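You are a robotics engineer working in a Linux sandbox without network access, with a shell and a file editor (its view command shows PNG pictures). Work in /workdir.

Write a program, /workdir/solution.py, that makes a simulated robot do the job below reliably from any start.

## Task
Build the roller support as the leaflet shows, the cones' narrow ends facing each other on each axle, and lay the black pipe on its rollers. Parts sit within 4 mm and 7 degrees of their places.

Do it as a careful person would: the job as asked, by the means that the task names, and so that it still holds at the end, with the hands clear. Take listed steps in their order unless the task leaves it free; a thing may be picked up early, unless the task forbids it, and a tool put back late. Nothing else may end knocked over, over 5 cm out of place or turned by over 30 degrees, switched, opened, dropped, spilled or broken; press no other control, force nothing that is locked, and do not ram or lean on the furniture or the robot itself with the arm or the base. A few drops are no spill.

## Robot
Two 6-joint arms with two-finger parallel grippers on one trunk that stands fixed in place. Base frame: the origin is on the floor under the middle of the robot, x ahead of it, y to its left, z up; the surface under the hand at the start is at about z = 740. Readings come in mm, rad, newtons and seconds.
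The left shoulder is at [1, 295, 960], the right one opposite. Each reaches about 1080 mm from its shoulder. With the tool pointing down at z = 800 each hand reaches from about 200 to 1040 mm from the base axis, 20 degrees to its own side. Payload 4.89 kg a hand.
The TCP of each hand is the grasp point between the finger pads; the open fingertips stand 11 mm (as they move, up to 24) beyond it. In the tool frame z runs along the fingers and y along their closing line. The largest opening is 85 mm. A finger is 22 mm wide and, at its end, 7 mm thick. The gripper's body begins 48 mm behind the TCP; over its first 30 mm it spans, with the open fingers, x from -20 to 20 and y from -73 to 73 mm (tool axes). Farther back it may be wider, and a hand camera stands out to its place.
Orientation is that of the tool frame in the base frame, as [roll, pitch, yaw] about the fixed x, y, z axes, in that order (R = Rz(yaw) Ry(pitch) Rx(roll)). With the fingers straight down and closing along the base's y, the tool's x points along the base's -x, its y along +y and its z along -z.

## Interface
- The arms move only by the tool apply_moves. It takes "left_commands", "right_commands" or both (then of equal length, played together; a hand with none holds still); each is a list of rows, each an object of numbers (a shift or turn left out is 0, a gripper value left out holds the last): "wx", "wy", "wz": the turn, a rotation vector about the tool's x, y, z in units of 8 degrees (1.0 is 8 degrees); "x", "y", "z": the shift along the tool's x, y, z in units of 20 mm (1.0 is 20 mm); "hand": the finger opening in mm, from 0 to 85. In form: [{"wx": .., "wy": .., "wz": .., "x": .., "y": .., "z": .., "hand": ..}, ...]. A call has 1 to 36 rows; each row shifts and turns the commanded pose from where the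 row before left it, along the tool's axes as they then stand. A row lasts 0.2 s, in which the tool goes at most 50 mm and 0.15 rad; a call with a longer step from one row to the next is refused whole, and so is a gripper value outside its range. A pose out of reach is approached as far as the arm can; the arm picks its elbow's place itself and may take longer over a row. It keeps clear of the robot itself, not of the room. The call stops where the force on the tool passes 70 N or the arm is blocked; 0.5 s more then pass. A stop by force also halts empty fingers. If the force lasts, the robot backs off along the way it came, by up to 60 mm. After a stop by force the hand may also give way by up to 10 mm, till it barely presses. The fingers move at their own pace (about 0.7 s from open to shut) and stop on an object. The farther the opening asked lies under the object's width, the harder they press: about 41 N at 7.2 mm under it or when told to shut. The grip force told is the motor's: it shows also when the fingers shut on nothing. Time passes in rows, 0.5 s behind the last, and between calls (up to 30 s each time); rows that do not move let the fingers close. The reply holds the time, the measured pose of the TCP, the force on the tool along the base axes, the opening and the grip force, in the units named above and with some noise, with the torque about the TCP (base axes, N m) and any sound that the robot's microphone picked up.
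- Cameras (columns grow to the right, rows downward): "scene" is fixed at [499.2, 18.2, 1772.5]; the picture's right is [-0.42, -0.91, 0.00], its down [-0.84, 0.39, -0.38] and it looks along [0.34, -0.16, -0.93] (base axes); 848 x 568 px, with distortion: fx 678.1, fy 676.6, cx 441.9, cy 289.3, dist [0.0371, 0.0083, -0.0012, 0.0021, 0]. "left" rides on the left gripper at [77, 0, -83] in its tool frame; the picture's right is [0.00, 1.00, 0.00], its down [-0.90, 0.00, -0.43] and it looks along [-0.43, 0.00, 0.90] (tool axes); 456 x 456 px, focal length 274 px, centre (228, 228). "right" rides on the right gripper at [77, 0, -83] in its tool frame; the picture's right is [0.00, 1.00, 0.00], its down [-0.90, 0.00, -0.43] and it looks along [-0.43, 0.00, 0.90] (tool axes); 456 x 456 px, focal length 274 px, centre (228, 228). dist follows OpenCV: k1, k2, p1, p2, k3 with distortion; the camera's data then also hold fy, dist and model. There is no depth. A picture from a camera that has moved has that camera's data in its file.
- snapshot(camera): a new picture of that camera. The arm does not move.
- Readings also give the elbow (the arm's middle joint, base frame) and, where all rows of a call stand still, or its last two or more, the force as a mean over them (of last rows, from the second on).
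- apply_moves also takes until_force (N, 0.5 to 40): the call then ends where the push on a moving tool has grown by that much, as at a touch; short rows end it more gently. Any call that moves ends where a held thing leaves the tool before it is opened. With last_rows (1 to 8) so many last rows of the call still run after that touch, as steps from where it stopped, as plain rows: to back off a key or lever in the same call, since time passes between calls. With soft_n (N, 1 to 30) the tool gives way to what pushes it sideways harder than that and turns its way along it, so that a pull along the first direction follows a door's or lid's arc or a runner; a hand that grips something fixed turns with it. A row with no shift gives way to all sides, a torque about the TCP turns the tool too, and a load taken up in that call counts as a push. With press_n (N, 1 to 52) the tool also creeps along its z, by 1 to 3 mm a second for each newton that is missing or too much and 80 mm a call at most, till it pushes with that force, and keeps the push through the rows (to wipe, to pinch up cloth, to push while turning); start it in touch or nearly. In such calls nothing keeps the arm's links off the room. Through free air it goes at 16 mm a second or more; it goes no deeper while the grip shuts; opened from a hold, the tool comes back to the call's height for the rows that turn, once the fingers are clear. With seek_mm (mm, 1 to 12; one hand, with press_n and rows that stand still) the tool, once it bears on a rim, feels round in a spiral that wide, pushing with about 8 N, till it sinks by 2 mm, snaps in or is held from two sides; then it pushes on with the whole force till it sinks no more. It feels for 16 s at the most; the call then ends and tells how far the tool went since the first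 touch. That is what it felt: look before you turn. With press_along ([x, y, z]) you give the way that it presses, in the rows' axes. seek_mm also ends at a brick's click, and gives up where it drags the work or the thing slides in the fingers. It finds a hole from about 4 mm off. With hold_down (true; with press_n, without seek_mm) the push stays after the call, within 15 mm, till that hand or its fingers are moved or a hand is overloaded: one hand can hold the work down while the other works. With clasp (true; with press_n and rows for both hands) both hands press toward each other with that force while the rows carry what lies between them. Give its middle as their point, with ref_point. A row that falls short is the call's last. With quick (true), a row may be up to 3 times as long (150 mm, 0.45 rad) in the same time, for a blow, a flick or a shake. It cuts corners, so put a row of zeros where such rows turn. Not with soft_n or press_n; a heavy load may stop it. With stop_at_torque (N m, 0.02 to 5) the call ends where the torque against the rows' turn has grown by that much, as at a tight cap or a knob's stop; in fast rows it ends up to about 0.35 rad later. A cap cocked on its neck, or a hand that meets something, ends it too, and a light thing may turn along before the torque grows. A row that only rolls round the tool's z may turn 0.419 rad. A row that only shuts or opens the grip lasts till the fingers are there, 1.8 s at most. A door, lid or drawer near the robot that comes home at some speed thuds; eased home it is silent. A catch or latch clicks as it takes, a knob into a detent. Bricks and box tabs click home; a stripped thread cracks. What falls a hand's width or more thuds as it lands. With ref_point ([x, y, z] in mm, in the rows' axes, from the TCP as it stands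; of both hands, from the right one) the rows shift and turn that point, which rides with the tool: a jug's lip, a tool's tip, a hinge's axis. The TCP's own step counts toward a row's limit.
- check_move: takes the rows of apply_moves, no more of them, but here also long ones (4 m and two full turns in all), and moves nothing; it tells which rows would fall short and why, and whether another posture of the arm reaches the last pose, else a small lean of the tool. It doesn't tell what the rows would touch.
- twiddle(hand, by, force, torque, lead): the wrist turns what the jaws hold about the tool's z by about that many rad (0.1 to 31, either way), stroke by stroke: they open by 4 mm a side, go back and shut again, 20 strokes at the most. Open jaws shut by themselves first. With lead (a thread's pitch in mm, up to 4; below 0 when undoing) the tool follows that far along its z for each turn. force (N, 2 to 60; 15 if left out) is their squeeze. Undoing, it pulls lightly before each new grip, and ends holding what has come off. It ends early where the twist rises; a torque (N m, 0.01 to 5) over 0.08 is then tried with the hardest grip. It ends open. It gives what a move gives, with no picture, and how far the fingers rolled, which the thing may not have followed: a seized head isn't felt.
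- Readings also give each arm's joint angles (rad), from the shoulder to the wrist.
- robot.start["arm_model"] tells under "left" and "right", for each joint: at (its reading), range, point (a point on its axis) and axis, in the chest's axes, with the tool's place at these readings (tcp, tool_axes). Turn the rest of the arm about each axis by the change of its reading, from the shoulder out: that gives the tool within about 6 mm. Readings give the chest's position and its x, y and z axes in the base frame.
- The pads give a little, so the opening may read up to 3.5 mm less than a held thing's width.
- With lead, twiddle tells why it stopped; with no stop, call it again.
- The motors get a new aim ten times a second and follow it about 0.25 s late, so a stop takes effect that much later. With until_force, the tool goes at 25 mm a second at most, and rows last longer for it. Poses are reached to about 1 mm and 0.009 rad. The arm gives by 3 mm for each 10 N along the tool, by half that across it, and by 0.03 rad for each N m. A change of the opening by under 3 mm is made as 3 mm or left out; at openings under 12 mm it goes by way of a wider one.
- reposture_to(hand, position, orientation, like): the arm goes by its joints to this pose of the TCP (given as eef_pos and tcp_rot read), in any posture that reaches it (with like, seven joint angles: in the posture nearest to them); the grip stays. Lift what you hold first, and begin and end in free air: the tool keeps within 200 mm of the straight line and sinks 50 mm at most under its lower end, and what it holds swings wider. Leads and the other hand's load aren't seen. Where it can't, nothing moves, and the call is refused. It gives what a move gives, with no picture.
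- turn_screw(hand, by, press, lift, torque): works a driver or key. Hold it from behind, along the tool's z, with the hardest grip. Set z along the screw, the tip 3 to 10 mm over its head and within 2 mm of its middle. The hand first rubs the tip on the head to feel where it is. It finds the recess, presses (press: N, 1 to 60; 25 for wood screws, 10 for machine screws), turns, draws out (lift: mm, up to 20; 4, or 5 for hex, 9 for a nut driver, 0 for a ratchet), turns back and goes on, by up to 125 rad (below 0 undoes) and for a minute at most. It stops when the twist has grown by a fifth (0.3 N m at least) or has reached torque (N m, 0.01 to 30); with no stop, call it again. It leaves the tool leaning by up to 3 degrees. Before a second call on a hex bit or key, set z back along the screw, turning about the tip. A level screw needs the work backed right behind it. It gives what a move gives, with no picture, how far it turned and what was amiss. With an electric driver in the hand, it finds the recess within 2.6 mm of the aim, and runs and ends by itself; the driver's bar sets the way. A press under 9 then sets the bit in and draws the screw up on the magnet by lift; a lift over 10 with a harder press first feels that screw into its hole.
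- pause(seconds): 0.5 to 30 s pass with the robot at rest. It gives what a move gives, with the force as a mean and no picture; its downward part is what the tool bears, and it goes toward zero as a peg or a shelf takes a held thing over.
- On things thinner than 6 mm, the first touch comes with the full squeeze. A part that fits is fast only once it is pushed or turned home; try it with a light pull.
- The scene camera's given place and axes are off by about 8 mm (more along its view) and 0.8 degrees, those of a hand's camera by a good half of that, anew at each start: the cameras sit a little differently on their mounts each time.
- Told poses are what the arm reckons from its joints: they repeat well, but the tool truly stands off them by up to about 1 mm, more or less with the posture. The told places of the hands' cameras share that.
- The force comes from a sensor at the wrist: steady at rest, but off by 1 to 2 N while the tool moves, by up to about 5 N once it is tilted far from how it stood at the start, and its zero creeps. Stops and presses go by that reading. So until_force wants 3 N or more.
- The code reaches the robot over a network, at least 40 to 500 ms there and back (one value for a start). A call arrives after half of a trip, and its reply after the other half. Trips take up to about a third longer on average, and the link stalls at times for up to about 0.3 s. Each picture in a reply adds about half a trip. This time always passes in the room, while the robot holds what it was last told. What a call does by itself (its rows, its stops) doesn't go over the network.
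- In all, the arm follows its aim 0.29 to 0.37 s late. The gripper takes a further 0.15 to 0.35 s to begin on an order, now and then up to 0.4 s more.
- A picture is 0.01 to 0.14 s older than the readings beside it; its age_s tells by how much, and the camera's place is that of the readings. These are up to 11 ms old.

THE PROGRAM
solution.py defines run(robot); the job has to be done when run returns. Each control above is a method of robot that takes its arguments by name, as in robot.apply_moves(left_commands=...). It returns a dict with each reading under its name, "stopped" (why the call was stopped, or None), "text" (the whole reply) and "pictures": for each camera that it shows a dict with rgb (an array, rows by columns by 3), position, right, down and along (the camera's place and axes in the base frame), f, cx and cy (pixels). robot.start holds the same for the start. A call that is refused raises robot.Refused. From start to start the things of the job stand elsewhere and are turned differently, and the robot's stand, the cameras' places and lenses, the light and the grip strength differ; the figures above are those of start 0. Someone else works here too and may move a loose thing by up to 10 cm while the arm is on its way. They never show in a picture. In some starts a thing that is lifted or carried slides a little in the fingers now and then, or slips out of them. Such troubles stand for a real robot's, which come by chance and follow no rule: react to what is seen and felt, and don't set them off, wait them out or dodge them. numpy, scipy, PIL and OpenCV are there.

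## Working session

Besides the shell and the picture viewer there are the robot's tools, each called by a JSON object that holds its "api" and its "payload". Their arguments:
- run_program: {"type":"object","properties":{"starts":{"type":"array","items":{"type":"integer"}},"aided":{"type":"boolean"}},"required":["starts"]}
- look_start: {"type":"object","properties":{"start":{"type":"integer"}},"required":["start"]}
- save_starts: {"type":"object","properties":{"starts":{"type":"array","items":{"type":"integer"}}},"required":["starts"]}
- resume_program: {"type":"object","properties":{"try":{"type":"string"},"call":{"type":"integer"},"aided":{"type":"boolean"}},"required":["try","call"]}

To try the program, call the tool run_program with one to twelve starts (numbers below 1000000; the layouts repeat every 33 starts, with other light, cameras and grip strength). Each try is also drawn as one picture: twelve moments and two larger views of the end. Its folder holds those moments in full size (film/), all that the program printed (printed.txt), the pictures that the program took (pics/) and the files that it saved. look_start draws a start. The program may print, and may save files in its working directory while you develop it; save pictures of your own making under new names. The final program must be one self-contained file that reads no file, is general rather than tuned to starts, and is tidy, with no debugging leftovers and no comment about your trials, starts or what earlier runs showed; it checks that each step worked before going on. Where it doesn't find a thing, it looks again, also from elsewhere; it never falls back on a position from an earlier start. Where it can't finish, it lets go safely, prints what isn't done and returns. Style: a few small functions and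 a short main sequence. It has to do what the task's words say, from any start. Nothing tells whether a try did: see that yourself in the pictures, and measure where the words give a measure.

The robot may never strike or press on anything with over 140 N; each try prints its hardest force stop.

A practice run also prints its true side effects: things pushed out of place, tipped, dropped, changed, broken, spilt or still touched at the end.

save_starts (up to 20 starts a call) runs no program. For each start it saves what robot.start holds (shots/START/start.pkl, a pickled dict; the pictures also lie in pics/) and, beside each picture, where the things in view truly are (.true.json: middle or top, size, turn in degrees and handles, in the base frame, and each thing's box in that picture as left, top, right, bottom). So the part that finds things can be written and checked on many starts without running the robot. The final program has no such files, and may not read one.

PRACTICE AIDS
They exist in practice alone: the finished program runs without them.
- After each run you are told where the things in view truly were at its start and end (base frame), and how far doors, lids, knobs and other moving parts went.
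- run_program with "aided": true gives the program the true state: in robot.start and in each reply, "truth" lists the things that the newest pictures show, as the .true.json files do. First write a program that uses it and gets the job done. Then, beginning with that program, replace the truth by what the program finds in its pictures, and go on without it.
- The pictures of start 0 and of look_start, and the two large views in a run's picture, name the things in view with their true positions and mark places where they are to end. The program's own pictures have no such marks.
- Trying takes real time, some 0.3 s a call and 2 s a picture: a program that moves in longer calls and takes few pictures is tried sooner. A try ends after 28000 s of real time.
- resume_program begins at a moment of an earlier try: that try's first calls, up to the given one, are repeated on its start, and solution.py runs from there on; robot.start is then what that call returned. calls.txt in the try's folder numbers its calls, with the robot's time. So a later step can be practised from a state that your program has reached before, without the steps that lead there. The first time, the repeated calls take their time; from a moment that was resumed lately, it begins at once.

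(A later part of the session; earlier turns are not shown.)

View /workdir/w/m1.png

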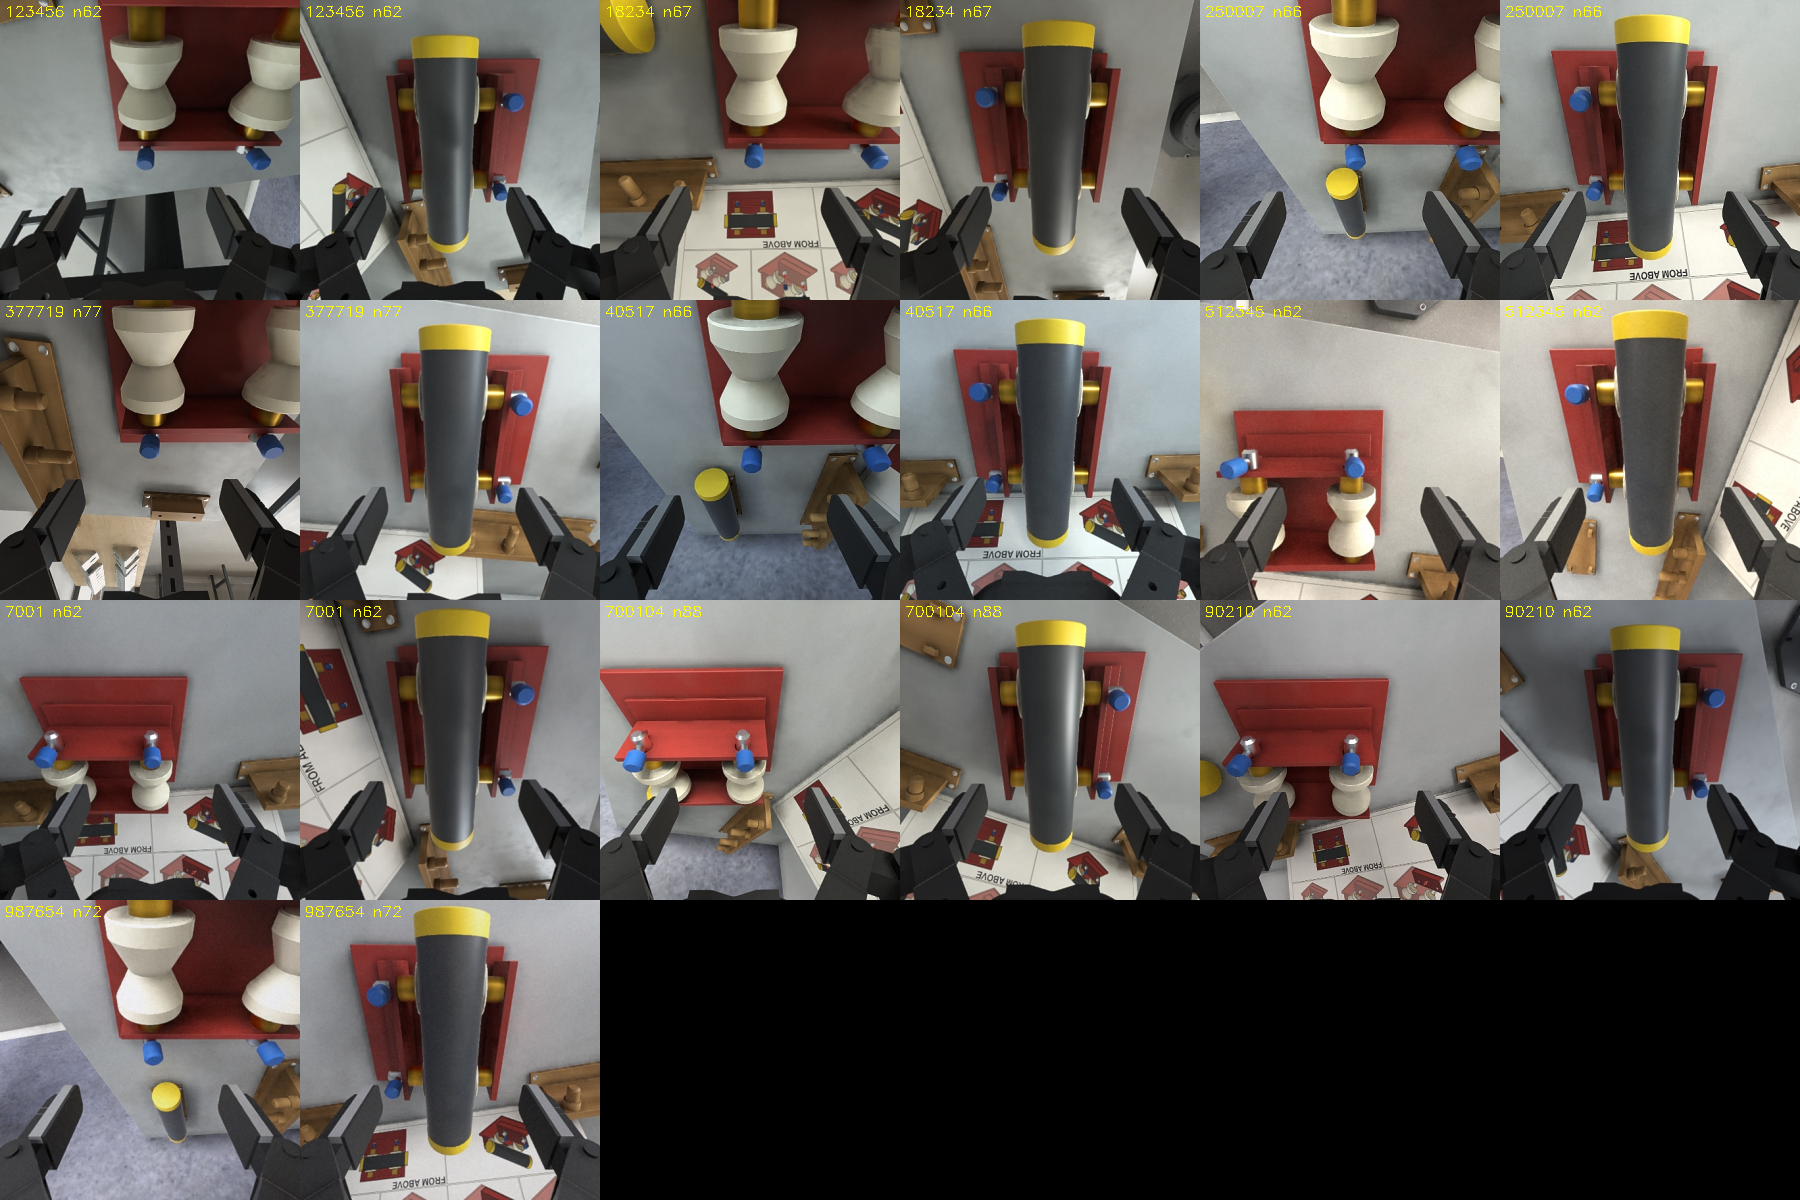

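View /workdir/w/m0.png

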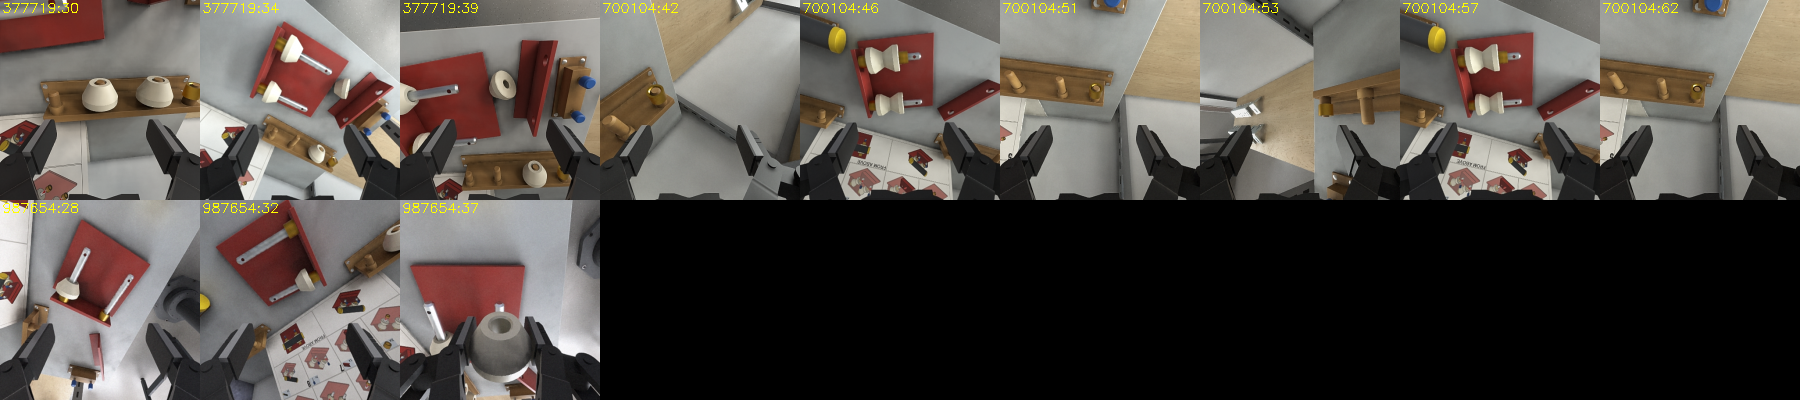

